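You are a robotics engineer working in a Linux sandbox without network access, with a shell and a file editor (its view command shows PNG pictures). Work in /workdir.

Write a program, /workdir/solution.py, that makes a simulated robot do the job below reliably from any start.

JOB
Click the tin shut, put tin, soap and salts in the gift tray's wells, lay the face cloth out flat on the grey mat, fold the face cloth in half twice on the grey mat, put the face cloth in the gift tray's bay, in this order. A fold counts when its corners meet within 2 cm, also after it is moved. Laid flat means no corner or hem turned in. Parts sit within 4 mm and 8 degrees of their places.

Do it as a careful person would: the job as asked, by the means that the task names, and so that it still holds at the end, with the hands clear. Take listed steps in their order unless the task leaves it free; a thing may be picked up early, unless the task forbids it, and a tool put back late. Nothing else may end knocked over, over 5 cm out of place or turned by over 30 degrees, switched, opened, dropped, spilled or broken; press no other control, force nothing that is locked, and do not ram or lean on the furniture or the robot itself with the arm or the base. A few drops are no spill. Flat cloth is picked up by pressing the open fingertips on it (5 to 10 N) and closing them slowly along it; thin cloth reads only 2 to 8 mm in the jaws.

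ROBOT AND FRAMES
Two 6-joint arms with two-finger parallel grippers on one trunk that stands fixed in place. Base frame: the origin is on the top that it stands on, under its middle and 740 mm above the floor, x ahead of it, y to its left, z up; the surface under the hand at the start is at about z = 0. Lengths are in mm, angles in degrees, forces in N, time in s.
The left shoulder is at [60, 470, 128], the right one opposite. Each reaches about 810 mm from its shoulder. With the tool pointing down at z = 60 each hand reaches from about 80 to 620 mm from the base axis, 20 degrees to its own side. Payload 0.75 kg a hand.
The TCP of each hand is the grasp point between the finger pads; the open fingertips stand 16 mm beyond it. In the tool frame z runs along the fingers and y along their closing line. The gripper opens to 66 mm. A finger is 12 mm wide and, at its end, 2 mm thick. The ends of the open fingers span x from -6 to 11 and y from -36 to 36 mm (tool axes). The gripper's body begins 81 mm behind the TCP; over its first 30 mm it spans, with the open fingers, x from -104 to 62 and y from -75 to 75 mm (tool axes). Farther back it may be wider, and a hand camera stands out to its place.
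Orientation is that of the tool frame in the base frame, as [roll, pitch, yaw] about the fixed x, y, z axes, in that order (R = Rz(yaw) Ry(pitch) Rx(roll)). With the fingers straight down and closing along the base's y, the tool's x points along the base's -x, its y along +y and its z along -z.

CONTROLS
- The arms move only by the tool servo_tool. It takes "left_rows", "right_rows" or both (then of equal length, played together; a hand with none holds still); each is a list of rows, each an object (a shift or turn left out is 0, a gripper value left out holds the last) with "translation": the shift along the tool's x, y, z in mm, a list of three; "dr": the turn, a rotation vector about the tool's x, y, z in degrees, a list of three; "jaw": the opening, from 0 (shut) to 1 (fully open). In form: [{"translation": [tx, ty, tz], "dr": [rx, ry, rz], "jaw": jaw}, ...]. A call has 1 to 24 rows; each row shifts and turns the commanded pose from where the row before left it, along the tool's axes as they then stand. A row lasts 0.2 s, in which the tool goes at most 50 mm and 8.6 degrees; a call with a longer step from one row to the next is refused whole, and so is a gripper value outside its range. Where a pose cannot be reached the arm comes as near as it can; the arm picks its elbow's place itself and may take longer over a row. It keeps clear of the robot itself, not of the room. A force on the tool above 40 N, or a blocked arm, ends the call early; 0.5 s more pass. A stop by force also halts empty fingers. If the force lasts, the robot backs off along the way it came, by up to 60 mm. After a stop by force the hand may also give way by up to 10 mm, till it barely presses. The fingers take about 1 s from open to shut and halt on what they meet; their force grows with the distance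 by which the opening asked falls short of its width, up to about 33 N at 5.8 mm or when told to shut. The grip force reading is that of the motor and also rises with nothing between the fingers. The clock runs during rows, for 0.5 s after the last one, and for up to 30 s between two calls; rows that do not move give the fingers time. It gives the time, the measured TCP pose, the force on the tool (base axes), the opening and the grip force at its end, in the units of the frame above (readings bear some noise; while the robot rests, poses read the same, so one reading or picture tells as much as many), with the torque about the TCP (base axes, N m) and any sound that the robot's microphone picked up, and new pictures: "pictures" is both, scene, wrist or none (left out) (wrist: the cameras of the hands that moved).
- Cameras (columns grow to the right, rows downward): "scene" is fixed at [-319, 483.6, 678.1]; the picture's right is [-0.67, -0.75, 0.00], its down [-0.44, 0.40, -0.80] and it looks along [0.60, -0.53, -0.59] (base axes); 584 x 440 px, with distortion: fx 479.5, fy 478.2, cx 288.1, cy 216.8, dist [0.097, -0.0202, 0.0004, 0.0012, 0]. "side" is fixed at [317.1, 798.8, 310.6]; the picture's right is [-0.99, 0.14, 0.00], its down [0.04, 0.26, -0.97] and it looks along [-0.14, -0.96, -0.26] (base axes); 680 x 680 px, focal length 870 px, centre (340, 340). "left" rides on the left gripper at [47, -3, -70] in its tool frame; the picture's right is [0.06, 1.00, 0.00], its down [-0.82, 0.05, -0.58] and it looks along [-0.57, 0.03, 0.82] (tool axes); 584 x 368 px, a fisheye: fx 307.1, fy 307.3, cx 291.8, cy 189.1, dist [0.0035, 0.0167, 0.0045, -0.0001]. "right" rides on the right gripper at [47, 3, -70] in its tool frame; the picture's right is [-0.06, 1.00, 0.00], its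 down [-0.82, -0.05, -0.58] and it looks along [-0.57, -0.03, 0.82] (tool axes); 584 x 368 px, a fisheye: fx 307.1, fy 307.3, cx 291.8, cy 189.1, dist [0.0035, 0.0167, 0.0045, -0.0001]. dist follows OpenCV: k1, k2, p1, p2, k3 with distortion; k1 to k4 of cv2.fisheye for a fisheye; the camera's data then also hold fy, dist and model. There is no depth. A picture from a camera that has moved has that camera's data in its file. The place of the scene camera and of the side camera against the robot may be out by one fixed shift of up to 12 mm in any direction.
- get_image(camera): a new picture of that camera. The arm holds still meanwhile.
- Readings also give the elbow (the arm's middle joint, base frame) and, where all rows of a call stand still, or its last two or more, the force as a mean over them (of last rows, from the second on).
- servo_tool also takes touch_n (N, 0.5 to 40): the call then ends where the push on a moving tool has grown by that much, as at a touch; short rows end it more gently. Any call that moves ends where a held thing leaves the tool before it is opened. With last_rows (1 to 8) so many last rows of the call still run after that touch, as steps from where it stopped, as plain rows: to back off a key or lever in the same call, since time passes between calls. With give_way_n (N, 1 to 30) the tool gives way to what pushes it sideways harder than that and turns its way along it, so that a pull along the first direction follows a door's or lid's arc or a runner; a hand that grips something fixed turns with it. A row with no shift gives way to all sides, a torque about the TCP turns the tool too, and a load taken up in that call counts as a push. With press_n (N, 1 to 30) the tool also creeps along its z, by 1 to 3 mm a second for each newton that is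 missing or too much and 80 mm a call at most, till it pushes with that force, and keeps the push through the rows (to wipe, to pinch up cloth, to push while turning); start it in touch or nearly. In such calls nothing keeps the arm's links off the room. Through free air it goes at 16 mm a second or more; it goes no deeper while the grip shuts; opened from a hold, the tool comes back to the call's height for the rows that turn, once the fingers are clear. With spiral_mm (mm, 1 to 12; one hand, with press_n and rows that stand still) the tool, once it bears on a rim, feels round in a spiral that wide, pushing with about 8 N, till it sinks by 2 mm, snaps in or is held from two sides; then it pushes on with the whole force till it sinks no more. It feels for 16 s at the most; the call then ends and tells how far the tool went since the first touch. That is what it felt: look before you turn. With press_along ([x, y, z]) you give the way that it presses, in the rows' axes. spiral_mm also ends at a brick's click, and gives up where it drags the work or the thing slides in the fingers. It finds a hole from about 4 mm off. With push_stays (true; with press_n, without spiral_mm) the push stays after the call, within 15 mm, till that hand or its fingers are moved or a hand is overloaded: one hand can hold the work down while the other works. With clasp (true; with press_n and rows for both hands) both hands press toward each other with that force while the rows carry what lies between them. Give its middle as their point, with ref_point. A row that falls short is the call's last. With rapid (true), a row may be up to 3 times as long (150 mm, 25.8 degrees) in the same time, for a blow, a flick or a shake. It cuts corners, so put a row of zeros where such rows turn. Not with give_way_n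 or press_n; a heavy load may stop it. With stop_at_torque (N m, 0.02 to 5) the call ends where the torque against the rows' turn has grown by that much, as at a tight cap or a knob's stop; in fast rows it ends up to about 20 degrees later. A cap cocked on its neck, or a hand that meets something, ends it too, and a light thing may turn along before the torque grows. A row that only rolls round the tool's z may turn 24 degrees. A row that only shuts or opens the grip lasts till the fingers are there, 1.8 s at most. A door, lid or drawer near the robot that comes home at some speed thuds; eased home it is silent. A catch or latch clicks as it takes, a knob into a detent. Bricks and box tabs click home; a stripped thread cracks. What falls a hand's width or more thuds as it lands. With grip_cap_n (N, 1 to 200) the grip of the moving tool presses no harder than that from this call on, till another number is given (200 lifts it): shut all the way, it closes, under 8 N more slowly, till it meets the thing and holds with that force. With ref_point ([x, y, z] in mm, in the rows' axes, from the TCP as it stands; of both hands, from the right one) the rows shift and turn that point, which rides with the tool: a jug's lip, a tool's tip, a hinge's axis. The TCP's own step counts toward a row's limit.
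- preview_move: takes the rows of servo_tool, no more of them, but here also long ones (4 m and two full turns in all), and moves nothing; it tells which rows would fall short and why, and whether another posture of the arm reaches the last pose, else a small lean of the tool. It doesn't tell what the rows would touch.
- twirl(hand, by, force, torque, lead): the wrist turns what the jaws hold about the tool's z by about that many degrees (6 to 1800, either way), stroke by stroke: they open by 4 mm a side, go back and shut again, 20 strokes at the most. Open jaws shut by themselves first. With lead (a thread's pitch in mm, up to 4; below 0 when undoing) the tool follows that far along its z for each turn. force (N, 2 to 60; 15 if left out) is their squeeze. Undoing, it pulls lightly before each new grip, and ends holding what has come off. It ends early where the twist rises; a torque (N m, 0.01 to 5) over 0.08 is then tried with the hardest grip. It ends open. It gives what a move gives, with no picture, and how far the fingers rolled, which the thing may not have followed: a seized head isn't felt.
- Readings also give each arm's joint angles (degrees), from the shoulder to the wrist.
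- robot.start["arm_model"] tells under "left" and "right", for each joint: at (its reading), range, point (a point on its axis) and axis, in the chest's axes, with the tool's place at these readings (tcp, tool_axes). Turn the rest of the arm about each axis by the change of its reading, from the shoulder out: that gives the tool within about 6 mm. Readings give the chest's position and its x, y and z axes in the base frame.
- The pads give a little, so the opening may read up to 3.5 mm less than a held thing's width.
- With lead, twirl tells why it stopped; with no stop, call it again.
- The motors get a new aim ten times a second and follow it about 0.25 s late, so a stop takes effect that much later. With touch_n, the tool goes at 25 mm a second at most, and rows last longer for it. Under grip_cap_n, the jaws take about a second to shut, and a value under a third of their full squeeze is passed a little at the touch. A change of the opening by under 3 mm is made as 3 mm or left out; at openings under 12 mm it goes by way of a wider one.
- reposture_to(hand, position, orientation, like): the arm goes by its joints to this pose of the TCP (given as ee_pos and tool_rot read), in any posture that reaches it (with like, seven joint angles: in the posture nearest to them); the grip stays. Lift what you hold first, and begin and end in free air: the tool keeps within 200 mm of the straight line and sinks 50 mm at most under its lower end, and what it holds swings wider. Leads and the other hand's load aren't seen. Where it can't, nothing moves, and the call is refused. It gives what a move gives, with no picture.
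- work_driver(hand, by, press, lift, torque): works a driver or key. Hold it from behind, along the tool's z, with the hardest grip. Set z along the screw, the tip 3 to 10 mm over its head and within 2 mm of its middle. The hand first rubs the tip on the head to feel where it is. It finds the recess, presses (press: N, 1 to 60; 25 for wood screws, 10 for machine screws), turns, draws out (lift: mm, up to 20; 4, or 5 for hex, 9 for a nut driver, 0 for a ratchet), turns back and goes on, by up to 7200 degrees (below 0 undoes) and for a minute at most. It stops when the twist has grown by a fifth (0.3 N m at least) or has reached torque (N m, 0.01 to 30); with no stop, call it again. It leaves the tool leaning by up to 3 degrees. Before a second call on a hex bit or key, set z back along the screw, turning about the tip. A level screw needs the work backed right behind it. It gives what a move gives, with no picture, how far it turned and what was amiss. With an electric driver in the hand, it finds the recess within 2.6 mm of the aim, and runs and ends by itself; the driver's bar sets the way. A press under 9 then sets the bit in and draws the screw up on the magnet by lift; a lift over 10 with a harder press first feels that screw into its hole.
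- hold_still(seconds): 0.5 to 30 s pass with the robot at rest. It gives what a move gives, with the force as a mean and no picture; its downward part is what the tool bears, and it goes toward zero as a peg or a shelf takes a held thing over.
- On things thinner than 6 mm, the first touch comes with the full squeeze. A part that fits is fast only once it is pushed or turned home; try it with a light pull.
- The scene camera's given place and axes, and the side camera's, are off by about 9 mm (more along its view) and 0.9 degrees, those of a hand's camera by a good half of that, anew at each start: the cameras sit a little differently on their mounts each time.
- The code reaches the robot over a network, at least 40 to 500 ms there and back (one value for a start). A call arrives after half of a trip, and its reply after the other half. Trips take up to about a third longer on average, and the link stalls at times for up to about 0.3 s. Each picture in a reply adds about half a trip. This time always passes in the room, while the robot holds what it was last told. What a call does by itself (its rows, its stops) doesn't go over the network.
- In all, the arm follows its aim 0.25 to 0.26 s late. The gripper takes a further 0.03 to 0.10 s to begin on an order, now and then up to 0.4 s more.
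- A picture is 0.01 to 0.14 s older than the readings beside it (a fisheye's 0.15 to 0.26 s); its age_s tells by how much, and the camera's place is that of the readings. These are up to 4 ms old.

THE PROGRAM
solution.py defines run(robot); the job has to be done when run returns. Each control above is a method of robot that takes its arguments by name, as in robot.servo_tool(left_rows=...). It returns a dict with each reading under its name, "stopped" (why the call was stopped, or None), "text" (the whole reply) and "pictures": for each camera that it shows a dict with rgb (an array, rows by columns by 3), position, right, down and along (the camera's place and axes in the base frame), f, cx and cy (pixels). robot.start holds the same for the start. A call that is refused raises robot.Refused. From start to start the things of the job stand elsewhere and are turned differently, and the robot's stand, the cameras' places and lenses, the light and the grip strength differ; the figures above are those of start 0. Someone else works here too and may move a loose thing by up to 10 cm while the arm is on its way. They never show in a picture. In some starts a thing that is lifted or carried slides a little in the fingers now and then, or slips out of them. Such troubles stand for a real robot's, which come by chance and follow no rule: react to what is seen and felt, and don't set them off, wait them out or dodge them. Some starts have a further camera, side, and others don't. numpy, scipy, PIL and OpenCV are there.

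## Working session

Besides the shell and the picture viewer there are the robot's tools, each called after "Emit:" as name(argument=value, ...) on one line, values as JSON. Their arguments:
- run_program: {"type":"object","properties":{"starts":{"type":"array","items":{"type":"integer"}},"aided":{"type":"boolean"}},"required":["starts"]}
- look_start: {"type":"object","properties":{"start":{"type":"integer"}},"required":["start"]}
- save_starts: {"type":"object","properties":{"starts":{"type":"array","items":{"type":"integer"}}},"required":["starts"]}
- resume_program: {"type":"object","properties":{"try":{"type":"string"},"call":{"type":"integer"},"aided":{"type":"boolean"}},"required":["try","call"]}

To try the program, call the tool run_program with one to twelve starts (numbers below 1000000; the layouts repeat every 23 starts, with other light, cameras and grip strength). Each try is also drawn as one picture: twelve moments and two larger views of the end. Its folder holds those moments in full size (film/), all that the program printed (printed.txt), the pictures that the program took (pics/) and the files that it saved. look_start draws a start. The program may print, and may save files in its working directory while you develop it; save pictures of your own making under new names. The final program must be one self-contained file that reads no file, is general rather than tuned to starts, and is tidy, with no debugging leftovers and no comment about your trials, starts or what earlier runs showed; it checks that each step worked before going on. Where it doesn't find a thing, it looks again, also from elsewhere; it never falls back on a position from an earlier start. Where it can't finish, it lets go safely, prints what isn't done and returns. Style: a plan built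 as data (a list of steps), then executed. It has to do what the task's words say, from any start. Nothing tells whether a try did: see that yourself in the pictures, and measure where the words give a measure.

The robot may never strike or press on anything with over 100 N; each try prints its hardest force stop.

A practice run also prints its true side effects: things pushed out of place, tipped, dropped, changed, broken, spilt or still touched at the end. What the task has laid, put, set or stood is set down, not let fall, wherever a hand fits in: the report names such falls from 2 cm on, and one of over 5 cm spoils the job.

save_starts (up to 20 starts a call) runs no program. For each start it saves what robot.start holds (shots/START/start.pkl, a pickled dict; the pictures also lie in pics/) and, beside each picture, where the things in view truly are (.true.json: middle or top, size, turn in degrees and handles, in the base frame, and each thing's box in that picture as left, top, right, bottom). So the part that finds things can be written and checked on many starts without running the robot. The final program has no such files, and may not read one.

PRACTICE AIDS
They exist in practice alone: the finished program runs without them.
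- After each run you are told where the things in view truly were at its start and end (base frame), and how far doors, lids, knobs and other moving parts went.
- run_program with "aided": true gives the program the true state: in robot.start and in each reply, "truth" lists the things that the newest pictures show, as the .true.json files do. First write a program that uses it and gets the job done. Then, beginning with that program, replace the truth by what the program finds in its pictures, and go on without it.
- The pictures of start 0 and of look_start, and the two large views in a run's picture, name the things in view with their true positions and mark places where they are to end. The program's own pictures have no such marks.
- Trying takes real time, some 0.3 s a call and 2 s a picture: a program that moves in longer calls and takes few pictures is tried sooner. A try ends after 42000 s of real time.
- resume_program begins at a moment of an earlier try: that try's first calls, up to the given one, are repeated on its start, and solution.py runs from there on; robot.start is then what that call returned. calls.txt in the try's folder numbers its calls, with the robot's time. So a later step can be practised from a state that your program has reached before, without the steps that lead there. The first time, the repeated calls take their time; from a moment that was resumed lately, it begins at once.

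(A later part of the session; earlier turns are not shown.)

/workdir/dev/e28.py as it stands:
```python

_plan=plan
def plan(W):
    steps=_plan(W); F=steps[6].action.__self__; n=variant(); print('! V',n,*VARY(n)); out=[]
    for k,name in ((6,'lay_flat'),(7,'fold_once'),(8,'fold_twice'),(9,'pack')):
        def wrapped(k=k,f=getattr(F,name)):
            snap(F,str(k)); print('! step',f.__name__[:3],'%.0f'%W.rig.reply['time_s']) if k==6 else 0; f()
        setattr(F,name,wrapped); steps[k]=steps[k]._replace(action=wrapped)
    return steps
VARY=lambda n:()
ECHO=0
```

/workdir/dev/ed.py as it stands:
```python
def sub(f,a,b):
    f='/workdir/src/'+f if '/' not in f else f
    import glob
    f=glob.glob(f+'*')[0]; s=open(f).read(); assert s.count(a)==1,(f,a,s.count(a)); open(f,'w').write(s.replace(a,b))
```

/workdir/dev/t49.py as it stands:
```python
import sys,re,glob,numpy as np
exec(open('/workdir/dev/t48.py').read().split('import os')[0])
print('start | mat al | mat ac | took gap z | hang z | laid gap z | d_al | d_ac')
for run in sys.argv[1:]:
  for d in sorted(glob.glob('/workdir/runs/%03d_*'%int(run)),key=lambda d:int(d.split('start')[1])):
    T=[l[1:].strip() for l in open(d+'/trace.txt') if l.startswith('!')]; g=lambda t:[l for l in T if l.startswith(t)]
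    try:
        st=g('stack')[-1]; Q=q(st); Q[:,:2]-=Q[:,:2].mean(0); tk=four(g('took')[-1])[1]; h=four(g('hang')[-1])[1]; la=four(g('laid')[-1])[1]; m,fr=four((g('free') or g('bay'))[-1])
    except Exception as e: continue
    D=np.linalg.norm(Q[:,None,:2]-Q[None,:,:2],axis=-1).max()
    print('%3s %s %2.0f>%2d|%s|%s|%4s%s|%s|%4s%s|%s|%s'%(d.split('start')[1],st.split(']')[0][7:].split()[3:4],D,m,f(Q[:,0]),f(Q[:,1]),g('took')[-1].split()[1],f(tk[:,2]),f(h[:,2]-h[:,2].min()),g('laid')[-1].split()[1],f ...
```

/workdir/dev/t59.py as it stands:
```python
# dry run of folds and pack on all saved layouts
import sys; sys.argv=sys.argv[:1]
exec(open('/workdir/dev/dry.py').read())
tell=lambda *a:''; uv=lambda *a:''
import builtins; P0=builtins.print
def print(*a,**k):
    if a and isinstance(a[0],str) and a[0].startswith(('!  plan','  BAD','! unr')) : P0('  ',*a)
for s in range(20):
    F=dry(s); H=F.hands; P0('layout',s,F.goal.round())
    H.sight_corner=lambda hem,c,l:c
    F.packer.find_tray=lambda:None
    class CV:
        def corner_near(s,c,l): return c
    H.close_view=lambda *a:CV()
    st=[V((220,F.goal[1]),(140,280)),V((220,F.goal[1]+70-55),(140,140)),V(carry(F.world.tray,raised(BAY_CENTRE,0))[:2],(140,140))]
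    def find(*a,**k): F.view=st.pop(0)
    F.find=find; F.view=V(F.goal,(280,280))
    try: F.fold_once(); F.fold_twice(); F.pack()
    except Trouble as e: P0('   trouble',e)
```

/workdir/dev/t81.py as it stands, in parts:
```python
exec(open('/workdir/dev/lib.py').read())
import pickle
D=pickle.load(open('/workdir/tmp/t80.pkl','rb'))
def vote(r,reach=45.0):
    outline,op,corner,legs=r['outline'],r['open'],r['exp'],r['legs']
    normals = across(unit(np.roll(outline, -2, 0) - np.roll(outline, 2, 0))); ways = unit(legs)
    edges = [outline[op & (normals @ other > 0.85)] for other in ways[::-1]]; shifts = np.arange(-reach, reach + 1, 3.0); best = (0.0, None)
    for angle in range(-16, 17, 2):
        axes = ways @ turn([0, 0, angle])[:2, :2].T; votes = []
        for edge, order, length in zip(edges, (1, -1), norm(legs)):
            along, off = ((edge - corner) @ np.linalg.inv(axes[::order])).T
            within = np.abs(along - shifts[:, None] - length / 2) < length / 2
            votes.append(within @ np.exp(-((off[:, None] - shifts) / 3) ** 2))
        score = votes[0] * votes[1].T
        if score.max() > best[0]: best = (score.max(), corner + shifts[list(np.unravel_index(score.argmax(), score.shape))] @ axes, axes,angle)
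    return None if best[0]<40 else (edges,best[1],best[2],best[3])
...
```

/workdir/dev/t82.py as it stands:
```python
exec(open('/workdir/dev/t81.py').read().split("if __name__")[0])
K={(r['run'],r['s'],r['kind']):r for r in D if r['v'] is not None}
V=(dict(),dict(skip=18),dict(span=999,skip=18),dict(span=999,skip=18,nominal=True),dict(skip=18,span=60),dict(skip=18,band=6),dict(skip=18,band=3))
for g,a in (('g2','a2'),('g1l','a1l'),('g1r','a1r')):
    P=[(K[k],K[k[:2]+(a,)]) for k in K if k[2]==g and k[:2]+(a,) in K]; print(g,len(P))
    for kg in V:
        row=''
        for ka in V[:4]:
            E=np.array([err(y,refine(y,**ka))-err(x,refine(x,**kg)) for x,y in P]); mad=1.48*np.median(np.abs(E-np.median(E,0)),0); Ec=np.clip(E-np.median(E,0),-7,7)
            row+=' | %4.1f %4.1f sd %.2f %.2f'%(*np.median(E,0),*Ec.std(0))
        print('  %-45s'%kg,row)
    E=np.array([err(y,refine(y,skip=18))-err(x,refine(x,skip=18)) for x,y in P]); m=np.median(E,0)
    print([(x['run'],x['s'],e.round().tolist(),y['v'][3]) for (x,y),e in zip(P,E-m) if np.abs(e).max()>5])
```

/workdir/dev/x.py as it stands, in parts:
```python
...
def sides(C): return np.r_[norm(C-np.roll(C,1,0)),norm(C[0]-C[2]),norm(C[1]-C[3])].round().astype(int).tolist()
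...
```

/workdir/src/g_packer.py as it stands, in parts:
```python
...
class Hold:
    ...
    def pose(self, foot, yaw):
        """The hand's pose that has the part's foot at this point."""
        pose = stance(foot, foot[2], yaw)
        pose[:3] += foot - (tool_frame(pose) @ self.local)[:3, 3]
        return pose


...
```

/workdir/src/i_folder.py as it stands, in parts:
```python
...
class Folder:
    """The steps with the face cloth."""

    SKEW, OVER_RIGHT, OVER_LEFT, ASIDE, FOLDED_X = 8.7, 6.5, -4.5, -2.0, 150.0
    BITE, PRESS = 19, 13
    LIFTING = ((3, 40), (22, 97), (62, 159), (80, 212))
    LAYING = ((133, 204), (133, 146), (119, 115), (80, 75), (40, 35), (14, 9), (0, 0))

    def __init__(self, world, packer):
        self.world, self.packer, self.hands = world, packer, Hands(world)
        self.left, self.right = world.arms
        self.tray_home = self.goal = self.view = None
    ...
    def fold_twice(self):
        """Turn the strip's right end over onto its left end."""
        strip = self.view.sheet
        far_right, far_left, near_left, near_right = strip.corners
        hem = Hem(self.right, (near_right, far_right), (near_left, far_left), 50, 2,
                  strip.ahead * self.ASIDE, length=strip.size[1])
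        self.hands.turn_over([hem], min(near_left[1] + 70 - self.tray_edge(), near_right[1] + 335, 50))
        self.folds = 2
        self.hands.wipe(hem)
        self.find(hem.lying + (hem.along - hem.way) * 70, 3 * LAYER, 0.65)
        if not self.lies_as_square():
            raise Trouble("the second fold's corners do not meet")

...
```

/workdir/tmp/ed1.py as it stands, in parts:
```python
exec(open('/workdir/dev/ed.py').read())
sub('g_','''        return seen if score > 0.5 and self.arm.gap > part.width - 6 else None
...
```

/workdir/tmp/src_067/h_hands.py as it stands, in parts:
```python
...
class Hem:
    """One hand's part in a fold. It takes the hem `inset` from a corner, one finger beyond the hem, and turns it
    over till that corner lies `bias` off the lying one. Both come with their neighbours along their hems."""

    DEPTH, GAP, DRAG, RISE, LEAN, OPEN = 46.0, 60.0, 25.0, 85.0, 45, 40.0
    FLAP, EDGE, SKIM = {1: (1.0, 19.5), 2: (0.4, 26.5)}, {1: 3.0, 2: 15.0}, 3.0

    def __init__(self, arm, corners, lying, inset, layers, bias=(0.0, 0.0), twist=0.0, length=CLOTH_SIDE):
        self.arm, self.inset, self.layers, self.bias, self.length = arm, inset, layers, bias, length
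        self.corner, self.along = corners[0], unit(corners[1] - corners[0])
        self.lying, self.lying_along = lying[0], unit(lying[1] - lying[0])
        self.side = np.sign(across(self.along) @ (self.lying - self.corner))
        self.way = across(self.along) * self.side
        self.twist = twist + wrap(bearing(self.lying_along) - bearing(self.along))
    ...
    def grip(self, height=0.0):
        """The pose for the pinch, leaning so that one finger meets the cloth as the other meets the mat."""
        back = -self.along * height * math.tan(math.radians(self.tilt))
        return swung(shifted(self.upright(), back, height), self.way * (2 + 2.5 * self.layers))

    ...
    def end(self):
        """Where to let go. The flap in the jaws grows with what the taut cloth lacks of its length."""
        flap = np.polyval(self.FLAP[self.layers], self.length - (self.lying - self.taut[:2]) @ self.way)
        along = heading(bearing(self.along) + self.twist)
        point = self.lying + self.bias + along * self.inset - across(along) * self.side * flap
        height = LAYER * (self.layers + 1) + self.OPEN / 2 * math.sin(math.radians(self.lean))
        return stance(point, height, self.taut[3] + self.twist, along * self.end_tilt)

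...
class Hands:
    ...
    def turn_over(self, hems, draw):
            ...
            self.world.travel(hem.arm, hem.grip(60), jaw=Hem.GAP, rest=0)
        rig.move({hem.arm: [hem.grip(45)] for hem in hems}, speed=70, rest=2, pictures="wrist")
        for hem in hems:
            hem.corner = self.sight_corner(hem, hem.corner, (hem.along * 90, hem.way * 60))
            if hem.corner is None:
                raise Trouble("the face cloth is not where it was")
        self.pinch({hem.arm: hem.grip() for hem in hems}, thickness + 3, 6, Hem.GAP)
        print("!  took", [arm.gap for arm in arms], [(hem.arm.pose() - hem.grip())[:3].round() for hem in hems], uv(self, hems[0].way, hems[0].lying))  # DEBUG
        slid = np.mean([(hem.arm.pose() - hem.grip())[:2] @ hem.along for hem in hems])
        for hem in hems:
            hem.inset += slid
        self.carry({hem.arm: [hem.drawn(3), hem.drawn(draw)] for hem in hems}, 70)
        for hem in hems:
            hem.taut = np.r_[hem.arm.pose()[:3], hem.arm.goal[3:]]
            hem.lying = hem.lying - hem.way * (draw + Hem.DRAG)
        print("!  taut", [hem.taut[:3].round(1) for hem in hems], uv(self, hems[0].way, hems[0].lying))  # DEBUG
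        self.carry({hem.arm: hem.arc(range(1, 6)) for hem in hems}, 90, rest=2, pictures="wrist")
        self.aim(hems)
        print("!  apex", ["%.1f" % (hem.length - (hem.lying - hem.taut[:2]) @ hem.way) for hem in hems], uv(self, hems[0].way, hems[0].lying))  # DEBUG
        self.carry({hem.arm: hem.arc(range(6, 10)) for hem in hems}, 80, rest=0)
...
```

```bash
cd /workdir; sed -e 's/within = np.abs(along - shifts\[:, None\] - length \/ 2) < length \/ 2/within = (along - shifts[:, None] > SK) \& (along - shifts[:, None] < length)/' -e 's/^import pickle/import pickle; SK=float(sys.argv[1])/' dev/t81.py > /tmp/t81b.py; sed 's#/workdir/dev/t81.py#/tmp/t81b.py#' dev/t82.py > /tmp/t82b.py; for k in 12 18; do python3 /tmp/t82b.py $k | grep -v "span\|band" | cut -c1-110; done
```

```text
g2 57
  {}                                             | -0.8  5.2 sd 1.64 2.35 | -1.4  5.1 sd 1.73 2.46 | -1.4  5.8
  {'skip': 18}                                   | -0.9  5.9 sd 1.65 2.40 | -1.4  5.8 sd 1.75 2.50 | -1.5  6.2
[(64, 138, [-1.0, -5.0], 2), (64, 140, [18.0, -25.0], -6)]
g1l 57
  {}                                             |  5.2  0.6 sd 1.33 1.77 |  5.0  1.4 sd 1.38 1.85 |  5.0  1.6
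  {'skip': 18}                                   |  5.2  0.6 sd 1.41 1.76 |  5.0  1.2 sd 1.47 1.83 |  4.9  1.8
[]
g1r 55
  {}                                             |  4.1  0.4 sd 1.37 1.84 |  4.2  1.1 sd 1.49 2.02 |  4.7  0.2
  {'skip': 18}                                   |  4.5  0.7 sd 1.41 1.91 |  4.5  1.3 sd 1.54 2.08 |  4.9  0.5
[(64, 140, [-2.0, -5.0], 4)]
g2 57
  {}                                             | -0.7  5.4 sd 1.61 2.39 | -1.4  5.3 sd 1.73 2.44 | -1.6  6.2
  {'skip': 18}                                   | -0.9  6.1 sd 1.67 2.46 | -1.4  6.0 sd 1.81 2.50 | -1.4  7.0
[(64, 138, [-1.0, -6.0], 2), (64, 140, [19.0, -24.0], -8)]
g1l 57
  {}                                             |  5.2  0.6 sd 1.40 1.78 |  5.0  1.4 sd 1.45 1.87 |  5.0  1.7
  {'skip': 18}                                   |  5.2  0.6 sd 1.48 1.77 |  5.0  1.2 sd 1.53 1.86 |  5.1  2.0
[(66, 163, [6.0, -2.0], 6)]
g1r 55
  {}                                             |  4.2  0.7 sd 1.66 1.87 |  4.2  1.3 sd 1.76 2.02 |  4.8  0.2
  {'skip': 18}                                   |  4.6  1.0 sd 1.69 1.94 |  4.5  1.5 sd 1.79 2.08 |  5.1  0.7
[(64, 140, [-2.0, -6.0], 4), (67, 217, [16.0, 1.0], -10)]
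```

```bash
cd /workdir; cp -r src tmp/src_068; python3 - <<'E'
exec(open('/workdir/dev/ed.py').read())
sub('e_','''                within = np.abs(along - shifts[:, None] - length / 2) < length / 2
''','''                within = (along > shifts[:, None] + 12) & (along < shifts[:, None] + length)
''')
sub('h_','''{1: (1.0, 19.5), 2: (0.4, 26.5)}''','''{1: (1.0, 19.5), 2: (0.15, 38.0)}''')
sub('h_','''        slid = np.mean([(hem.arm.pose() - hem.grip())[:2] @ hem.along for hem in hems])
        for hem in hems:
            hem.inset += slid
''','''        closer = (hems[-1].grip() - hems[0].grip() - arms[-1].pose() + arms[0].pose())[:2] @ hems[0].along
        for hem in hems:
            hem.inset += closer / 2
''')
sub('i_','''= 8.7, 6.5, -4.5, -2.0, 150.0''','''= 8.2, 8.0, -3.0, -5.4, 150.0''')
sub('i_','''        """Turn the strip's right end over onto its left end."""''','''        """Turn the strip's right end over onto its left end, so that the first fold comes to lie on itself."""''')
sub('i_','''        hem = Hem(self.right, (near_right, far_right), (near_left, far_left), 50, 2,
                  strip.ahead * self.ASIDE, length=strip.size[1])
''','''        aside = self.ASIDE + np.clip(strip.sides[1] - strip.sides[3], -8, 8)
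        hem = Hem(self.right, (near_right, far_right), (near_left, far_left), 50, 2, strip.ahead * aside,
                  length=strip.size[1])
''')
E
: > tmp/count.txt; dev/build.sh dev/tell.py dev/w.py dev/snap.py src/z_plan.py dev/e28.py; timeout 500 python3 dev/t59.py 2>&1 | tail -22
```

```text
layout 0 [ 215. -169.]
Traceback (most recent call last):
  File "/workdir/dev/t59.py", line 18, in <module>
    try: F.fold_once(); F.fold_twice(); F.pack()
         ~~~~~~~~~~~^^
  File "/workdir/src/i_folder.py", line 207, in fold_once
    sheet = self.view.sheet
            ^^^^^^^^^^^^^^^
AttributeError: 'V' object has no attribute 'sheet'
```

```bash
cd /workdir; cat dev/t59.py | head -24
```

```text
# dry run of folds and pack on all saved layouts
import sys; sys.argv=sys.argv[:1]
exec(open('/workdir/dev/dry.py').read())
tell=lambda *a:''; uv=lambda *a:''
import builtins; P0=builtins.print
def print(*a,**k):
    if a and isinstance(a[0],str) and a[0].startswith(('!  plan','  BAD','! unr')) : P0('  ',*a)
for s in range(20):
    F=dry(s); H=F.hands; P0('layout',s,F.goal.round())
    H.sight_corner=lambda hem,c,l:c
    F.packer.find_tray=lambda:None
    class CV:
        def corner_near(s,c,l): return c
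    H.close_view=lambda *a:CV()
    st=[V((220,F.goal[1]),(140,280)),V((220,F.goal[1]+70-55),(140,140)),V(carry(F.world.tray,raised(BAY_CENTRE,0))[:2],(140,140))]
    def find(*a,**k): F.view=st.pop(0)
    F.find=find; F.view=V(F.goal,(280,280))
    try: F.fold_once(); F.fold_twice(); F.pack()
    except Trouble as e: P0('   trouble',e)
```

```bash
cd /workdir; grep -n "class V" -A4 dev/dry.py; sed -i 's/^tell=lambda/V.sheet=property(lambda s:Sheet(s.outline))\ntell=lambda/' dev/t59.py; timeout 500 python3 dev/t59.py 2>&1 | tr '\n' ' ' | sed 's/layout/\nlayout/g'
```

```text
23:class V:
24-    def __init__(s,c,size):
25-        q=box_corners(c,size); s.outline=np.vstack([line_edge(a,b,2)[:,:2] for a,b in zip(q,np.roll(q,-1,0))]); s.whole=True; s.middle=np.array(c); s.area=size[0]*size[1]

layout 0 [ 215. -169.]    !  plan 50 [(16, 45, 4), (0, 45, 8)]     !  plan 26 [(0, 45, 0)]  
layout 1 [ 215. -136.]    !  plan 50 [(8, 45, 4), (4, 45, 8)]     !  plan 50 [(0, 45, 4)]  
layout 2 [ 215. -136.]    !  plan 50 [(8, 45, 4), (4, 45, 8)]     !  plan 10 [(0, 40, 12)]  
layout 3 [ 215. -184.]    !  plan 50 [(20, 45, 4), (0, 45, 8)]     !  plan 10 [(0, 45, 0)]  
layout 4 [ 215. -184.]    !  plan 50 [(20, 45, 4), (0, 45, 8)]     !  plan 10 [(0, 45, 0)]  
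layout 5 [215. -86.]    !  plan 50 [(4, 45, 4), (8, 45, 8)]     !  plan 47 [(0, 35, 4)]  
layout 6 [ 215. -136.]    !  plan 50 [(8, 45, 4), (4, 45, 8)]     !  plan 48 [(0, 45, 8)]       BAD right 1 [191. -96.  50. 183.   9. -45.] True -4 
layout 7 [ 215. -184.]    !  plan 50 [(20, 45, 4), (0, 45, 8)]     !  plan 10 [(0, 45, 0)]  
layout 8 [ 215. -150.]    !  plan 50 [(12, 45, 4), (0, 45, 8)]     !  plan 27 [(0, 45, 12)]  
layout 9 [ 215. -184.]    !  plan 50 [(20, 45, 4), (0, 45, 8)]     !  plan 10 [(0, 45, 0)]  
layout 10 [ 215. -136.]    !  plan 50 [(8, 45, 4), (4, 45, 8)]     !  plan 31 [(0, 45, 16)]  
layout 11 [ 215. -184.]    !  plan 50 [(20, 45, 4), (0, 45, 8)]     !  plan 11 [(0, 45, 0)]  
layout 12 [ 215. -184.]    !  plan 50 [(20, 45, 4), (0, 45, 8)]     !  plan 10 [(0, 45, 0)]  
layout 13 [ 215. -184.]    !  plan 50 [(20, 45, 4), (0, 45, 8)]     !  plan 10 [(0, 45, 0)]  
layout 14 [ 215. -136.]    !  plan 50 [(8, 45, 4), (4, 45, 8)]     !  plan 27 [(0, 45, 16)]  
layout 15 [ 215. -136.]    !  plan 50 [(8, 45, 4), (4, 45, 8)]     !  plan 27 [(0, 45, 16)]  
layout 16 [ 215. -136.]    !  plan 50 [(8, 45, 4), (4, 45, 8)]     !  plan 10 [(0, 40, 12)]  
layout 17 [ 215. -184.]    !  plan 50 [(20, 45, 4), (0, 45, 8)]     !  plan 11 [(0, 45, 0)]  
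layout 18 [ 215. -150.]    !  plan 50 [(12, 45, 4), (0, 45, 8)]     !  plan 10 [(0, 45, 16)]  
layout 19 [ 171. -150.]    !  plan 94 [(12, 45, 4), (0, 45, 8)]     !  plan 10 [(0, 45, 16)]  
```

Emit:
run_program(starts=[253,254,255,256,257,258,259,260,262,263,264,265], aided=true)

```text
start 253: the program ran to its end; ended at 491 s after 202 calls; force stops 0; side effects: none; picture: runs/069_start253/film.png
truly, at the start (base frame, mm): scrub tin middle [314.0, 137.0, 23.0], turned 147.0 degrees; soap bar middle [282.0, 269.0, 20.0], turned 139.0 degrees; bath salt tube middle [228.0, 189.0, 37.0], turned 147.0 degrees; tin lid middle [364.0, 220.0, 12.0], turned 147.0 degrees; face cloth middle [283.0, -546.0, 22.0], its own corners [[252.0, -615.0, 6.0], [335.0, -558.0, 3.0], [316.0, -409.0, 3.0], [188.0, -594.0, 5.0]], 33% lying open; grey mat top [185.0, -160.0, 0.0], turned 90.0 degrees; gift tray's bay top [300.0, 209.0, 6.0], turned 147.0 degrees; gift tray middle [278.0, 174.0, 12.0], turned 147.0 degrees
truly, at the end (base frame, mm): scrub tin middle [278.0, 49.0, 29.0], turned 145.0 degrees; soap bar middle [215.0, 88.0, 28.0], turned 147.0 degrees; bath salt tube middle [157.0, 126.0, 37.0], turned 148.0 degrees; tin lid middle [278.0, 49.0, 44.0], turned 148.0 degrees; face cloth middle [299.0, 202.0, 21.0], its own corners [[285.0, 290.0, 29.0], [293.0, 299.0, 20.0], [293.0, 288.0, 14.0], [289.0, 287.0, 9.0]], 26% lying open; grey mat top [185.0, -160.0, 0.0], turned 90.0 degrees; gift tray's bay top [300.0, 209.0, 6.0], turned 147.0 degrees; gift tray middle [278.0, 174.0, 12.0], turned 147.0 degrees
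wall 1440 s |

start 254: the program ran to its end; ended at 660 s after 269 calls; force stops 0; side effects: none; picture: runs/069_start254/film.png
truly, at the start (base frame, mm): scrub tin middle [242.0, 87.0, 23.0], turned 88.0 degrees; soap bar middle [340.0, 181.0, 20.0], turned 80.0 degrees; bath salt tube middle [244.0, 187.0, 37.0], turned 88.0 degrees; tin lid middle [339.0, 85.0, 12.0], turned 88.0 degrees; face cloth middle [306.0, -437.0, 22.0], its own corners [[272.0, -508.0, 3.0], [355.0, -454.0, 3.0], [352.0, -302.0, 3.0], [209.0, -481.0, 4.0]], 33% lying open; grey mat top [185.0, -110.0, 0.0], turned 90.0 degrees; gift tray's bay top [297.0, 135.0, 6.0], turned 88.0 degrees; gift tray middle [256.0, 136.0, 12.0], turned 88.0 degrees
truly, at the end (base frame, mm): scrub tin middle [148.0, 72.0, 29.0], turned 88.0 degrees; soap bar middle [152.0, 147.0, 28.0], turned 88.0 degrees; bath salt tube middle [153.0, 216.0, 37.0], turned 87.0 degrees; tin lid middle [148.0, 72.0, 44.0], turned 88.0 degrees; face cloth middle [294.0, 134.0, 21.0], its own corners [[253.0, 204.0, 29.0], [243.0, 214.0, 17.0], [257.0, 217.0, 15.0], [264.0, 213.0, 9.0]], 25% lying open; grey mat top [185.0, -110.0, 0.0], turned 90.0 degrees; gift tray's bay top [297.0, 134.0, 6.0], turned 88.0 degrees; gift tray middle [256.0, 136.0, 12.0], turned 88.0 degrees; cotton bud pot middle [675.0, -380.0, 48.0], turned -75.0 degrees; jar candle middle [665.0, -500.0, 45.0], turned -100.0 degrees
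wall 1778 s |

start 255: the program ran to its end; ended at 450 s after 196 calls; force stops 0; side effects: none; picture: runs/069_start255/film.png
truly, at the start (base frame, mm): scrub tin middle [237.0, 245.0, 23.0], turned 31.0 degrees; soap bar middle [369.0, 215.0, 20.0], turned 23.0 degrees; bath salt tube middle [321.0, 298.0, 37.0], turned 31.0 degrees; tin lid middle [289.0, 163.0, 12.0], turned 31.0 degrees; face cloth middle [350.0, -418.0, 20.0], its own corners [[304.0, -480.0, 3.0], [399.0, -447.0, 3.0], [419.0, -292.0, 3.0], [246.0, -448.0, 4.0]], 35% lying open; grey mat top [185.0, -110.0, 0.0], turned 90.0 degrees; gift tray's bay top [307.0, 225.0, 6.0], turned 31.0 degrees; gift tray middle [286.0, 260.0, 12.0], turned 31.0 degrees
truly, at the end (base frame, mm): scrub tin middle [173.0, 316.0, 29.0], turned 25.0 degrees; soap bar middle [237.0, 355.0, 28.0], turned 31.0 degrees; bath salt tube middle [296.0, 391.0, 37.0], turned 31.0 degrees; tin lid middle [173.0, 316.0, 44.0], turned 31.0 degrees; face cloth middle [310.0, 221.0, 21.0], its own corners [[230.0, 252.0, 32.0], [218.0, 255.0, 17.0], [229.0, 257.0, 13.0], [228.0, 249.0, 9.0]], 26% lying open; grey mat top [185.0, -110.0, 0.0], turned 90.0 degrees; gift tray's bay top [307.0, 225.0, 6.0], turned 31.0 degrees; gift tray middle [286.0, 260.0, 12.0], turned 31.0 degrees; cotton bud pot middle [675.0, -380.0, 48.0], turned -75.0 degrees; jar candle middle [665.0, -500.0, 45.0], turned -100.0 degrees
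wall 1377 s |

start 256: the program ran to its end; ended at 383 s after 180 calls; force stops 0; side effects: none; picture: runs/069_start256/film.png
truly, at the start (base frame, mm): scrub tin middle [267.0, 243.0, 23.0], turned -96.0 degrees; soap bar middle [163.0, 155.0, 20.0], turned -104.0 degrees; bath salt tube middle [259.0, 143.0, 37.0], turned -96.0 degrees; tin lid middle [170.0, 251.0, 12.0], turned -96.0 degrees; face cloth middle [283.0, -552.0, 21.0], its own corners [[271.0, -627.0, 5.0], [336.0, -551.0, 3.0], [285.0, -411.0, 3.0], [194.0, -623.0, 4.0]], 34% lying open; grey mat top [185.0, -210.0, 0.0], turned 90.0 degrees; gift tray's bay top [209.0, 198.0, 6.0], turned -96.0 degrees; gift tray middle [250.0, 194.0, 12.0], turned -96.0 degrees; cotton bud pot middle [675.0, -480.0, 48.0], turned -75.0 degrees
truly, at the end (base frame, mm): scrub tin middle [363.0, 250.0, 29.0], turned -99.0 degrees; soap bar middle [354.0, 177.0, 28.0], turned -96.0 degrees; bath salt tube middle [348.0, 107.0, 37.0], turned -95.0 degrees; tin lid middle [363.0, 250.0, 44.0], turned -96.0 degrees; face cloth middle [208.0, 192.0, 21.0], its own corners [[162.0, 269.0, 29.0], [160.0, 273.0, 14.0], [177.0, 279.0, 13.0], [173.0, 267.0, 9.0]], 26% lying open; grey mat top [185.0, -210.0, 0.0], turned 90.0 degrees; gift tray's bay top [209.0, 198.0, 6.0], turned -96.0 degrees; gift tray middle [250.0, 194.0, 12.0], turned -96.0 degrees
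wall 1244 s |

start 257: the program ran to its end; ended at 574 s after 221 calls; force stops 0; side effects: none; picture: runs/069_start257/film.png
truly, at the start (base frame, mm): scrub tin middle [204.0, 263.0, 23.0], turned -86.0 degrees; soap bar middle [117.0, 158.0, 20.0], turned -94.0 degrees; bath salt tube middle [213.0, 163.0, 37.0], turned -86.0 degrees; tin lid middle [108.0, 254.0, 12.0], turned -86.0 degrees; face cloth middle [310.0, -505.0, 20.0], its own corners [[286.0, -575.0, 4.0], [364.0, -515.0, 3.0], [335.0, -363.0, 3.0], [205.0, -560.0, 4.0]], 35% lying open; grey mat top [185.0, -210.0, 0.0], turned 90.0 degrees; gift tray's bay top [155.0, 209.0, 6.0], turned -86.0 degrees; gift tray middle [196.0, 212.0, 12.0], turned -86.0 degrees
truly, at the end (base frame, mm): scrub tin middle [298.0, 288.0, 29.0], turned -86.0 degrees; soap bar middle [301.0, 214.0, 28.0], turned -86.0 degrees; bath salt tube middle [307.0, 144.0, 37.0], turned -89.0 degrees; tin lid middle [298.0, 288.0, 44.0], turned -86.0 degrees; face cloth middle [158.0, 202.0, 20.0], its own corners [[94.0, 265.0, 28.0], [96.0, 280.0, 22.0], [97.0, 269.0, 14.0], [100.0, 262.0, 9.0]], 26% lying open; grey mat top [185.0, -210.0, 0.0], turned 90.0 degrees; gift tray's bay top [155.0, 209.0, 6.0], turned -86.0 degrees; gift tray middle [196.0, 212.0, 12.0], turned -86.0 degrees; cotton bud pot middle [675.0, -480.0, 48.0], turned -75.0 degrees
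wall 1679 s |

start 258: the program ran to its end; ended at 3126 s after 1051 calls; force stops 0; side effects: none; picture: runs/069_start258/film.png
truly, at the start (base frame, mm): scrub tin middle [288.0, 172.0, 23.0], turned 105.0 degrees; soap bar middle [354.0, 290.0, 20.0], turned 97.0 degrees; bath salt tube middle [261.0, 268.0, 37.0], turned 105.0 degrees; tin lid middle [381.0, 198.0, 12.0], turned 105.0 degrees; face cloth middle [271.0, -333.0, 21.0], its own corners [[260.0, -407.0, 5.0], [327.0, -338.0, 3.0], [285.0, -192.0, 3.0], [178.0, -399.0, 5.0]], 35% lying open; grey mat top [185.0, -60.0, 0.0], turned 90.0 degrees; gift tray's bay top [327.0, 233.0, 6.0], turned 105.0 degrees; gift tray middle [287.0, 223.0, 12.0], turned 105.0 degrees; cotton bud pot middle [675.0, -330.0, 48.0], turned -75.0 degrees
truly, at the end (base frame, mm): scrub tin middle [202.0, 131.0, 29.0], turned 101.0 degrees; soap bar middle [182.0, 203.0, 28.0], turned 105.0 degrees; bath salt tube middle [165.0, 270.0, 37.0], turned 102.0 degrees; tin lid middle [202.0, 131.0, 44.0], turned 102.0 degrees; face cloth middle [460.0, -35.0, 11.0], its own corners [[433.0, 68.0, 3.0], [525.0, 32.0, 19.0], [531.0, 30.0, 10.0], [520.0, 29.0, 4.0]], 33% lying open; grey mat top [185.0, -60.0, 0.0], turned 90.0 degrees; gift tray's bay top [327.0, 233.0, 6.0], turned 105.0 degrees; gift tray middle [287.0, 223.0, 12.0], turned 105.0 degrees; jar candle middle [665.0, -450.0, 45.0], turned -100.0 degrees; cotton bud pot middle [675.0, -330.0, 48.0], turned -75.0 degrees
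wall 6905 s |

start 259: the program ran to its end; ended at 510 s after 220 calls; force stops 0; side effects: none; picture: runs/069_start259/film.png
truly, at the start (base frame, mm): scrub tin middle [285.0, 184.0, 23.0], turned -173.0 degrees; soap bar middle [176.0, 264.0, 20.0], turned 179.0 degrees; bath salt tube middle [186.0, 169.0, 37.0], turned -173.0 degrees; tin lid middle [270.0, 280.0, 12.0], turned -173.0 degrees; face cloth middle [277.0, -406.0, 22.0], its own corners [[248.0, -476.0, 6.0], [328.0, -418.0, 3.0], [301.0, -267.0, 3.0], [179.0, -457.0, 4.0]], 33% lying open; grey mat top [185.0, -110.0, 0.0], turned 90.0 degrees; gift tray's bay top [229.0, 230.0, 6.0], turned -173.0 degrees; gift tray middle [234.0, 189.0, 12.0], turned -173.0 degrees; cotton bud pot middle [675.0, -380.0, 48.0], turned -75.0 degrees
truly, at the end (base frame, mm): scrub tin middle [316.0, 93.0, 29.0], turned -175.0 degrees; soap bar middle [241.0, 83.0, 28.0], turned -173.0 degrees; bath salt tube middle [172.0, 74.0, 37.0], turned -173.0 degrees; tin lid middle [316.0, 93.0, 44.0], turned -172.0 degrees; face cloth middle [229.0, 227.0, 22.0], its own corners [[165.0, 284.0, 39.0], [153.0, 291.0, 27.0], [167.0, 299.0, 22.0], [170.0, 285.0, 10.0]], 25% lying open; grey mat top [185.0, -110.0, 0.0], turned 90.0 degrees; gift tray's bay top [229.0, 230.0, 6.0], turned -173.0 degrees; gift tray middle [234.0, 189.0, 12.0], turned -173.0 degrees; cotton bud pot middle [675.0, -380.0, 48.0], turned -75.0 degrees; jar candle middle [665.0, -500.0, 45.0], turned -100.0 degrees
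wall 1470 s |

start 260: the program ran to its end; ended at 408 s after 187 calls; force stops 0; side effects: none; picture: runs/069_start260/film.png
truly, at the start (base frame, mm): scrub tin middle [304.0, 177.0, 23.0], turned -175.0 degrees; soap bar middle [198.0, 263.0, 20.0], turned 177.0 degrees; bath salt tube middle [204.0, 167.0, 37.0], turned -175.0 degrees; tin lid middle [294.0, 274.0, 12.0], turned -175.0 degrees; face cloth middle [316.0, -575.0, 21.0], its own corners [[284.0, -648.0, 5.0], [366.0, -592.0, 3.0], [358.0, -439.0, 3.0], [210.0, -613.0, 5.0]], 34% lying open; grey mat top [185.0, -210.0, 0.0], turned 90.0 degrees; gift tray's bay top [250.0, 226.0, 6.0], turned -175.0 degrees; gift tray middle [253.0, 185.0, 12.0], turned -175.0 degrees; cotton bud pot middle [675.0, -480.0, 48.0], turned -75.0 degrees
truly, at the end (base frame, mm): scrub tin middle [330.0, 86.0, 29.0], turned -179.0 degrees; soap bar middle [255.0, 79.0, 28.0], turned -175.0 degrees; bath salt tube middle [186.0, 74.0, 37.0], turned -176.0 degrees; tin lid middle [330.0, 86.0, 44.0], turned -175.0 degrees; face cloth middle [250.0, 216.0, 19.0], its own corners [[192.0, 287.0, 28.0], [186.0, 290.0, 14.0], [202.0, 296.0, 12.0], [195.0, 281.0, 9.0]], 26% lying open; grey mat top [185.0, -210.0, 0.0], turned 90.0 degrees; gift tray's bay top [250.0, 226.0, 6.0], turned -175.0 degrees; gift tray middle [253.0, 185.0, 12.0], turned -175.0 degrees; cotton bud pot middle [675.0, -480.0, 48.0], turned -75.0 degrees
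wall 1255 s |

start 262: the program ran to its end; ended at 441 s after 185 calls; force stops 0; side effects: none; picture: runs/069_start262/film.png
truly, at the start (base frame, mm): scrub tin middle [299.0, 244.0, 23.0], turned -136.0 degrees; soap bar middle [163.0, 243.0, 20.0], turned -144.0 degrees; bath salt tube middle [229.0, 173.0, 37.0], turned -136.0 degrees; tin lid middle [230.0, 312.0, 12.0], turned -136.0 degrees; face cloth middle [305.0, -537.0, 21.0], its own corners [[285.0, -610.0, 7.0], [361.0, -547.0, 3.0], [327.0, -397.0, 3.0], [213.0, -598.0, 4.0]], 34% lying open; grey mat top [185.0, -210.0, 0.0], turned 90.0 degrees; gift tray's bay top [226.0, 247.0, 6.0], turned -136.0 degrees; gift tray middle [255.0, 218.0, 12.0], turned -136.0 degrees
truly, at the end (base frame, mm): scrub tin middle [377.0, 189.0, 29.0], turned -138.0 degrees; soap bar middle [323.0, 137.0, 28.0], turned -135.0 degrees; bath salt tube middle [275.0, 89.0, 37.0], turned -135.0 degrees; tin lid middle [377.0, 189.0, 44.0], turned -135.0 degrees; face cloth middle [234.0, 243.0, 21.0], its own corners [[238.0, 332.0, 25.0], [246.0, 338.0, 12.0], [259.0, 326.0, 14.0], [256.0, 325.0, 9.0]], 26% lying open; grey mat top [185.0, -210.0, 0.0], turned 90.0 degrees; gift tray's bay top [226.0, 247.0, 6.0], turned -136.0 degrees; gift tray middle [255.0, 218.0, 12.0], turned -136.0 degrees
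wall 1414 s |

start 263: the program ran to its end; ended at 506 s after 195 calls; force stops 0; side effects: none; picture: runs/069_start263/film.png
truly, at the start (base frame, mm): scrub tin middle [221.0, 225.0, 23.0], turned -8.0 degrees; soap bar middle [304.0, 118.0, 20.0], turned -16.0 degrees; bath salt tube middle [320.0, 213.0, 37.0], turned -8.0 degrees; tin lid middle [209.0, 129.0, 12.0], turned -8.0 degrees; face cloth middle [302.0, -391.0, 21.0], its own corners [[282.0, -464.0, 8.0], [356.0, -397.0, 3.0], [315.0, -250.0, 3.0], [216.0, -455.0, 5.0]], 33% lying open; grey mat top [185.0, -110.0, 0.0], turned 90.0 degrees; gift tray's bay top [263.0, 166.0, 6.0], turned -8.0 degrees; gift tray middle [269.0, 206.0, 12.0], turned -8.0 degrees
truly, at the end (base frame, mm): scrub tin middle [218.0, 321.0, 29.0], turned -12.0 degrees; soap bar middle [291.0, 310.0, 28.0], turned -9.0 degrees; bath salt tube middle [359.0, 299.0, 37.0], turned -9.0 degrees; tin lid middle [218.0, 321.0, 44.0], turned -9.0 degrees; face cloth middle [256.0, 159.0, 18.0], its own corners [[214.0, 235.0, 31.0], [204.0, 245.0, 15.0], [220.0, 244.0, 15.0], [217.0, 237.0, 10.0]], 26% lying open; grey mat top [185.0, -110.0, 0.0], turned 90.0 degrees; gift tray's bay top [263.0, 166.0, 6.0], turned -8.0 degrees; gift tray middle [269.0, 206.0, 12.0], turned -8.0 degrees; cotton bud pot middle [675.0, -380.0, 48.0], turned -75.0 degrees
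wall 1492 s |

start 264: the program ran to its end; ended at 457 s after 193 calls; force stops 0; side effects: none; picture: runs/069_start264/film.png
truly, at the start (base frame, mm): scrub tin middle [231.0, 211.0, 23.0], turned -39.0 degrees; soap bar middle [249.0, 76.0, 20.0], turned -47.0 degrees; bath salt tube middle [311.0, 150.0, 37.0], turned -39.0 degrees; tin lid middle [172.0, 134.0, 12.0], turned -39.0 degrees; face cloth middle [285.0, -480.0, 23.0], its own corners [[284.0, -554.0, 6.0], [335.0, -471.0, 3.0], [251.0, -342.0, 3.0], [225.0, -564.0, 4.0]], 31% lying open; grey mat top [185.0, -210.0, 0.0], turned 90.0 degrees; gift tray's bay top [237.0, 138.0, 6.0], turned -39.0 degrees; gift tray middle [263.0, 170.0, 12.0], turned -39.0 degrees; cotton bud pot middle [675.0, -480.0, 48.0], turned -75.0 degrees; jar candle middle [665.0, -600.0, 45.0], turned -100.0 degrees
truly, at the end (base frame, mm): scrub tin middle [275.0, 296.0, 29.0], turned -38.0 degrees; soap bar middle [334.0, 248.0, 28.0], turned -38.0 degrees; bath salt tube middle [389.0, 206.0, 37.0], turned -38.0 degrees; tin lid middle [275.0, 296.0, 44.0], turned -36.0 degrees; face cloth middle [229.0, 135.0, 19.0], its own corners [[219.0, 221.0, 37.0], [226.0, 233.0, 20.0], [225.0, 228.0, 13.0], [231.0, 223.0, 9.0]], 26% lying open; grey mat top [185.0, -210.0, 0.0], turned 90.0 degrees; gift tray's bay top [238.0, 138.0, 6.0], turned -39.0 degrees; gift tray middle [263.0, 170.0, 12.0], turned -39.0 degrees
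wall 1333 s |

start 265: the program ran to its end; ended at 480 s after 188 calls; force stops 0; side effects: none; picture: runs/069_start265/film.png
truly, at the start (base frame, mm): scrub tin middle [222.0, 262.0, 23.0], turned -75.0 degrees; soap bar middle [156.0, 144.0, 20.0], turned -83.0 degrees; bath salt tube middle [249.0, 166.0, 37.0], turned -75.0 degrees; tin lid middle [129.0, 236.0, 12.0], turned -75.0 degrees; face cloth middle [309.0, -542.0, 23.0], its own corners [[299.0, -616.0, 5.0], [359.0, -537.0, 3.0], [291.0, -402.0, 3.0], [231.0, -619.0, 4.0]], 32% lying open; grey mat top [185.0, -210.0, 0.0], turned 90.0 degrees; gift tray's bay top [183.0, 201.0, 6.0], turned -75.0 degrees; gift tray middle [223.0, 211.0, 12.0], turned -75.0 degrees
truly, at the end (base frame, mm): scrub tin middle [309.0, 302.0, 29.0], turned -79.0 degrees; soap bar middle [326.0, 232.0, 28.0], turned -75.0 degrees; bath salt tube middle [344.0, 164.0, 37.0], turned -73.0 degrees; tin lid middle [309.0, 302.0, 44.0], turned -75.0 degrees; face cloth middle [185.0, 198.0, 21.0], its own corners [[112.0, 245.0, 38.0], [102.0, 253.0, 27.0], [116.0, 257.0, 23.0], [116.0, 246.0, 9.0]], 25% lying open; grey mat top [185.0, -210.0, 0.0], turned 90.0 degrees; gift tray's bay top [183.0, 201.0, 6.0], turned -75.0 degrees; gift tray middle [223.0, 211.0, 12.0], turned -75.0 degrees; cotton bud pot middle [675.0, -480.0, 48.0], turned -75.0 degrees
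wall 1466 s |
```

```bash
cd /workdir; T=free python3 dev/t48.py 69; python3 dev/t49.py 69; grep '^!' runs/069_start258/trace.txt | cut -c1-170 | head -90
```

```text
start variant         | fold1 R(s,x) L(s,x) | max c0-c1 | c2-c3 | mov-lie  z0 || bay max ...
253                 |  7   2   3  -9 || 15: -15   0 |  4   8 |  2   0 z21 || 13: -11  -3 |  3   3 |  5  -5 z29
254                 | 14  17   7 -10 || 19: -12  12 |  6   6 |-10   0 z22 || 21: -10  10 |  4  -7 | -6 -12 z29
255                 |  8   6   6  -4 || 15: -14   4 |  6   4 |  0   0 z24 || 12:  -9   8 |  7   5 |  3  -4 z32
256                 | 11   8   7 -12 || 21: -10   3 |  7  12 |-10  -6 z24 || 18:  -3   2 | 13   3 | -3 -14 z29
257                 |  6   0   4 -11 || 16: -15  -2 |  4  10 |  4   2 z22 || 18: -15  -4 |  7  -2 |  7  -2 z28
258                 | 16  22  11 -11 could not fold the face cloth in half again: the face cloth slipped from the fingers could not lay the face cloth out flat: the face cloth would not lie flat could not lay the face cloth out flat: the face cloth would not lie flat could not lay the face cloth out flat: the face cloth would not lie flat could not lay the face cloth out flat: the face cloth would not lie flat
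259                 | 15  18   8 -13 || 16: -10  10 | 10  10 | -6  -2 z23 || 18:  -8  12 | 14  -2 | -4 -10 z39
260                 | 10   6   6 -14 || 19: -10   1 |  7  13 | -6  -5 z22 || 17:  -3   6 | 15   9 |  1 -10 z28
262                 |  9   6   4  -9 || 18: -13   2 |  5   8 | -5  -8 z23 || 22: -10  -2 |  3   2 | -4 -18 z25
263                 | 11  12   8 -11 || 20: -11   9 |  9   9 | -9  -7 z24 || 16:  -8  11 |  8   2 | -2 -10 z31
264                 |  8   6   5 -10 || 16: -16   1 |  4   8 | -6   2 z24 || 14: -14   1 |  0  -8 | -2  -6 z37
265                 |  6   6   4  -8 || 15: -14   5 |  4   6 | -6  -4 z24 || 16: -10   7 | 10   3 |  0  -9 z38
start | mat al | mat ac | took gap z | hang z | laid gap z | d_al | d_ac
253 ['-91.'] 15>13| -6   9   1  -3|  0  -0   4  -4|11.5 50  44  31  22| 25  14   7   0|10.0 65  60  47  37|  3  -1  -2  -1| -4  -0   0   4
254 ['-82.'] 19>21|-12   2   8   2|  4  -6   4  -3|14.6 36  36  30  16| 15  17   8   0|10.8 53  56  47  32|  4   0  -2  -2| -5  -5  -1  13
255 ['-97.'] 15>12| -7   7   3  -3|  2  -3   2  -2|17.2 49  28  21   9| 39  16  10   0|12.0 63  41  35  23|  4  -1  -1  -2| -0  -3   2   1
256 ['-89.'] 21>18|-10   0   8   2| -2  -5  10  -3|10.5 48  22  28  14| 32   6   8   0| 9.4 63  36  42  28|  6  -0   0  -6| -4  -3  -2   8
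257 ['-99.'] 16>18| -6  10   1  -4|  0   1   4  -6|10.4 47  41  25  18| 26  16   4   0| 8.8 61  55  39  31|  2   1  -1  -3| -3  -0  -4   8
259 ['-84.'] 16>18| -8   2   8  -2|  3  -6   6  -4|12.4 41  26  27  13| 26  10   9   0|10.9 56  42  41  23|  2  -0   2  -4| -2  -5  -2  10
260 ['-89.'] 19>17| -8   2   7  -0| -2  -3  10  -4|10.9 48  29  28  14| 33  10   9   0| 9.9 61  40  40  27|  7   0   0  -8|  0  -5  -1   4
262 ['-89.'] 18>22| -9   4   5   0| -3  -5   8   0|13.9 50  32  31  22| 25   4   2   0|11.4 64  44  41  30|  2  -1  -1   1| -7  -3   2   8
263 ['-87.'] 19>16|-10   2   7   0|  0  -8   8  -1| 9.5 44  20  28  17| 27   1   6   0| 8.7 58  35  40  31|  5   1  -2  -3|  1  -2  -2   5
264 ['-92.'] 16>14|-11   5   5   2|  0   0   4  -4|15.0 49  42  19   9| 42  31   6   0|11.5 64  61  31  23|  3   1  -4  -1| -2  -4  -4  12
265 ['-92.'] 15>16|-10   4   4   1| -0  -4   6  -0|12.4 48  34  28  13| 29  11   5   0|10.5 63  49  41  22|  5   1   1  -6| -0  -4   0   4
! V 4
!  sits the tin 0.97 [ 0.2 -0.7  1.2] 0.0
!  sits the soap 0.95 [1.2 1.3 2.5] 0.4
!  sits the salts 0.93 [2.2 0.6 3.3] -0.0
! step lay 205
!  sheet 0.61 [299. 292. 212. 165.] 69.1 True <0.61 [ 98 265 273 208]>
!  sheet 1.00 [283. 279. 282. 279.] 6.5 True <1.00 [271 273 275 271]>
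!  place [-41. -25.] 13 52
!  draw [ 395. -131.] [ 56. -29.]
!  sheet 0.99 [280. 281. 277. 279.] 4.7 True <1.00 [275 276 276 268]>
!  place [-90.  -0.] 13 106
!  sheet 1.02 [284. 280. 282. 283.] 3.6 True <1.00 [277 276 275 277]>
!  place [-14.  -5.] 1 0
!  plan 39 [(4, 45, 4), (4, 45, 8)] -5,-280,3 -282,-279,4 -277,-3,3 -2,-3,7
!  corner [-5.  -4.8]
!  corner [-1.3  6.5]
!  took [4.6, 4.0] [array([-3., -5.,  6.]), array([-1.,  2.,  3.])] -33,-285,3 -271,-274,6 -269,-10,8 -23,-7,7
!  taut [array([390.2,  30. ,   7.4]), array([ 390.7, -190.3,    9.2])] -9,-283,3 -246,-272,12 -248,-5,11 -2,-4,7
!  corner [-8.  -4.1]
!  corner [2.4 0.2]
!  apex ['36.9', '41.9'] -17,-278,3 -161,-269,104 -172,3,98 -11,0,7
!  down [array([1., 0., 1.]), array([0., 0., 0.])] -17,-278,3 -66,-264,31 -65,4,36 -11,0,7
!  open -17,-278,3 -19,-250,54 -27,5,39 -10,0,8
!  done -17,-278,3 5,-262,13 -21,11,15 -10,0,7 <0.52 [ 29 274  17 278]>
!  strip [284. 139. 297. 147.] 14.1
!  plan 50 [(0, 35, 16)] -295,1,3 -279,-21,13 -7,9,15 -17,-2,7
!  corner [-2.4  0.3]
!  took [7.8] [array([2., 2., 5.])] -287,10,26 -282,-13,37 -31,-3,15 -43,-14,7
!  taut [array([ 179.6, -253.1,   17.2])] -259,6,39 -251,-16,49 -14,-27,15 -23,-34,7
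!  corner [-33.8 -15.1]
!  apex ['50.8'] -141,51,129 -128,32,140 0,7,15 -9,0,7
! could not fold the face cloth in half again: the face cloth slipped from the fingers
!  strip [156. 143. 153. 146.] 11.9
! step lay 499
!  sheet 0.28 [150. 143. 154. 148.] 10.4 True <4:22 al[-12   6   6   0] ac[10 -1  0 -8] z[22 15 10  6] top53>
!  swing [317.  60.] [190.  30.]
!  sheet 0.28 [156. 143. 151. 146.] 11.3 True <4:21 al[-8  6  6 -4] ac[13 -3 -2 -7] z[20 16  9  5] top53>
!  draw [328. -51.] [ 201. -101.]
!  draw [402. -83.] [-264.  132.]
!  sheet 0.28 [151. 146. 151. 147.] 10.6 True <4:21 al[-7  5  5 -3] ac[12 -4  0 -8] z[21 18 11  6] top53>
!  draw [250.  73.] [0. 0.]
!  draw [164. -40.] [-52. -67.]
!  sheet 0.29 [154. 145. 154. 149.] 9.0 True <4:21 al[-8  5  6 -3] ac[12 -4  0 -8] z[21 17 10  6] top53>
!  draw [222. -86.] [ 306. -169.]
!  draw [ 394. -176.] [-280.  155.]
!  sheet 0.28 [156. 143. 151. 147.] 11.0 True <4:21 al[-8  5  6 -3] ac[13 -4 -2 -7] z[21 17 10  6] top53>
!  draw [253. -92.] [ 273. -147.]
!  draw [ 394. -161.] [-282.  152.]
!  sheet 0.28 [155. 144. 152. 148.] 9.5 True <4:21 al[-8  4  6 -4] ac[13 -4 -2 -6] z[21 17 10  6] top53>
!  draw [256. -70.] [ 271. -129.]
!  draw [ 395. -131.] [-284.  136.]
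!  sheet 0.28 [155. 143. 152. 146.] 9.0 True <4:21 al[-7  4  6 -4] ac[13 -4 -3 -6] z[21 17 10  6] top54>
!  draw [147. -82.] [-107. -181.]
!  draw [ 111. -141.] [112. 189.]
!  sheet 0.29 [156. 146. 154. 147.] 8.4 True <4:21 al[-8  4  7 -3] ac[12 -4 -2 -6] z[21 17 10  6] top53>
!  draw [147. -73.] [-105. -188.]
!  draw [ 115. -131.] [100. 179.]
! could not lay the face cloth out flat: the face cloth would not lie flat
! step lay 1034
!  sheet 0.28 [145. 145. 162. 145.] 6.4 True <4:20 al[-14   6   5   2] ac[ 0  1  3 -4] z[21 16  9  5] top52>
!  swing [268. -18.] [190.  30.]
!  sheet 0.30 [147. 161. 157. 154.] 15.6 True <4:20 al[-6  2  4  2] ac[-9  2  8  0] z[24 26 12  4] top52>
!  draw [208.  47.] [-10.   2.]
!  draw [346.   9.] [180. -45.]
!  sheet 0.27 [143. 150. 145. 150.] 6.7 True <4:21 al[-9  5  4  1] ac[-9  3  8 -1] z[21 18 10  5] top51>
!  draw [378.  -1.] [-265.   51.]
!  draw [268.   4.] [260. -51.]
!  sheet 0.28 [142. 156. 145. 151.] 6.7 True <4:23 al[-5  4  3 -1] ac[-12   4  10  -2] z[21 19 10  4] top51>
!  draw [384.  -1.] [-114.   51.]
!  draw [416.  -9.] [110. -49.]
!  sheet 0.27 [143. 150. 145. 147.] 5.6 True <4:26 al[-5  4  3 -1] ac[-14   5  11  -1] z[21 19 10  4] top52>
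!  draw [387.   2.] [-126.   49.]
!  draw [416.  -6.] [112. -43.]
!  sheet 0.28 [144. 157. 145. 149.] 6.5 True <4:27 al[-4  4  3 -2] ac[-15   5  11   0] z[21 19 10  4] top52>
!  draw [377.   9.] [-92.  40.]
!  draw [431. -15.] [ 96. -42.]
!  sheet 0.28 [144. 156. 147. 148.] 6.6 True <4:29 al[-4  3  2 -2] ac[-17   6  11   0] z[21 18 10  4] top51>
!  draw [386.   9.] [-91.  41.]
!  draw [440. -14.] [ 87. -39.]
!  sheet 0.28 [145. 156. 146. 147.] 5.5 True <4:30 al[-4  3  2 -2] ac[-18   6  12   0] z[21 18 10  4] top52>
!  draw [394.  13.] [-76.  37.]
!  draw [459. -20.] [ 67. -33.]
! could not lay the face cloth out flat: the face cloth would not lie flat
! step lay 1822
!  sheet 0.28 [150. 155. 147. 146.] 6.4 True <4:31 al[-7  5  5 -3] ac[-18   5  11   2] z[20 18 10  4] top43>
!  swing [341. -50.] [190.  30.]
!  sheet 0.30 [175. 162. 145. 147.] 27.1 True <4:46 al[ 0  3  2 -4] ac[-30  10  16   6] z[16 18 10  4] top42>
!  draw [312. -24.] [-198.   29.]
!  draw [284. -18.] [242. -35.]
!  sheet 0.30 [171. 165. 145. 143.] 26.4 True <4:50 al[-1  3  3 -4] ac[-34  10  16   8] z[16 18 10  4] top30>
```

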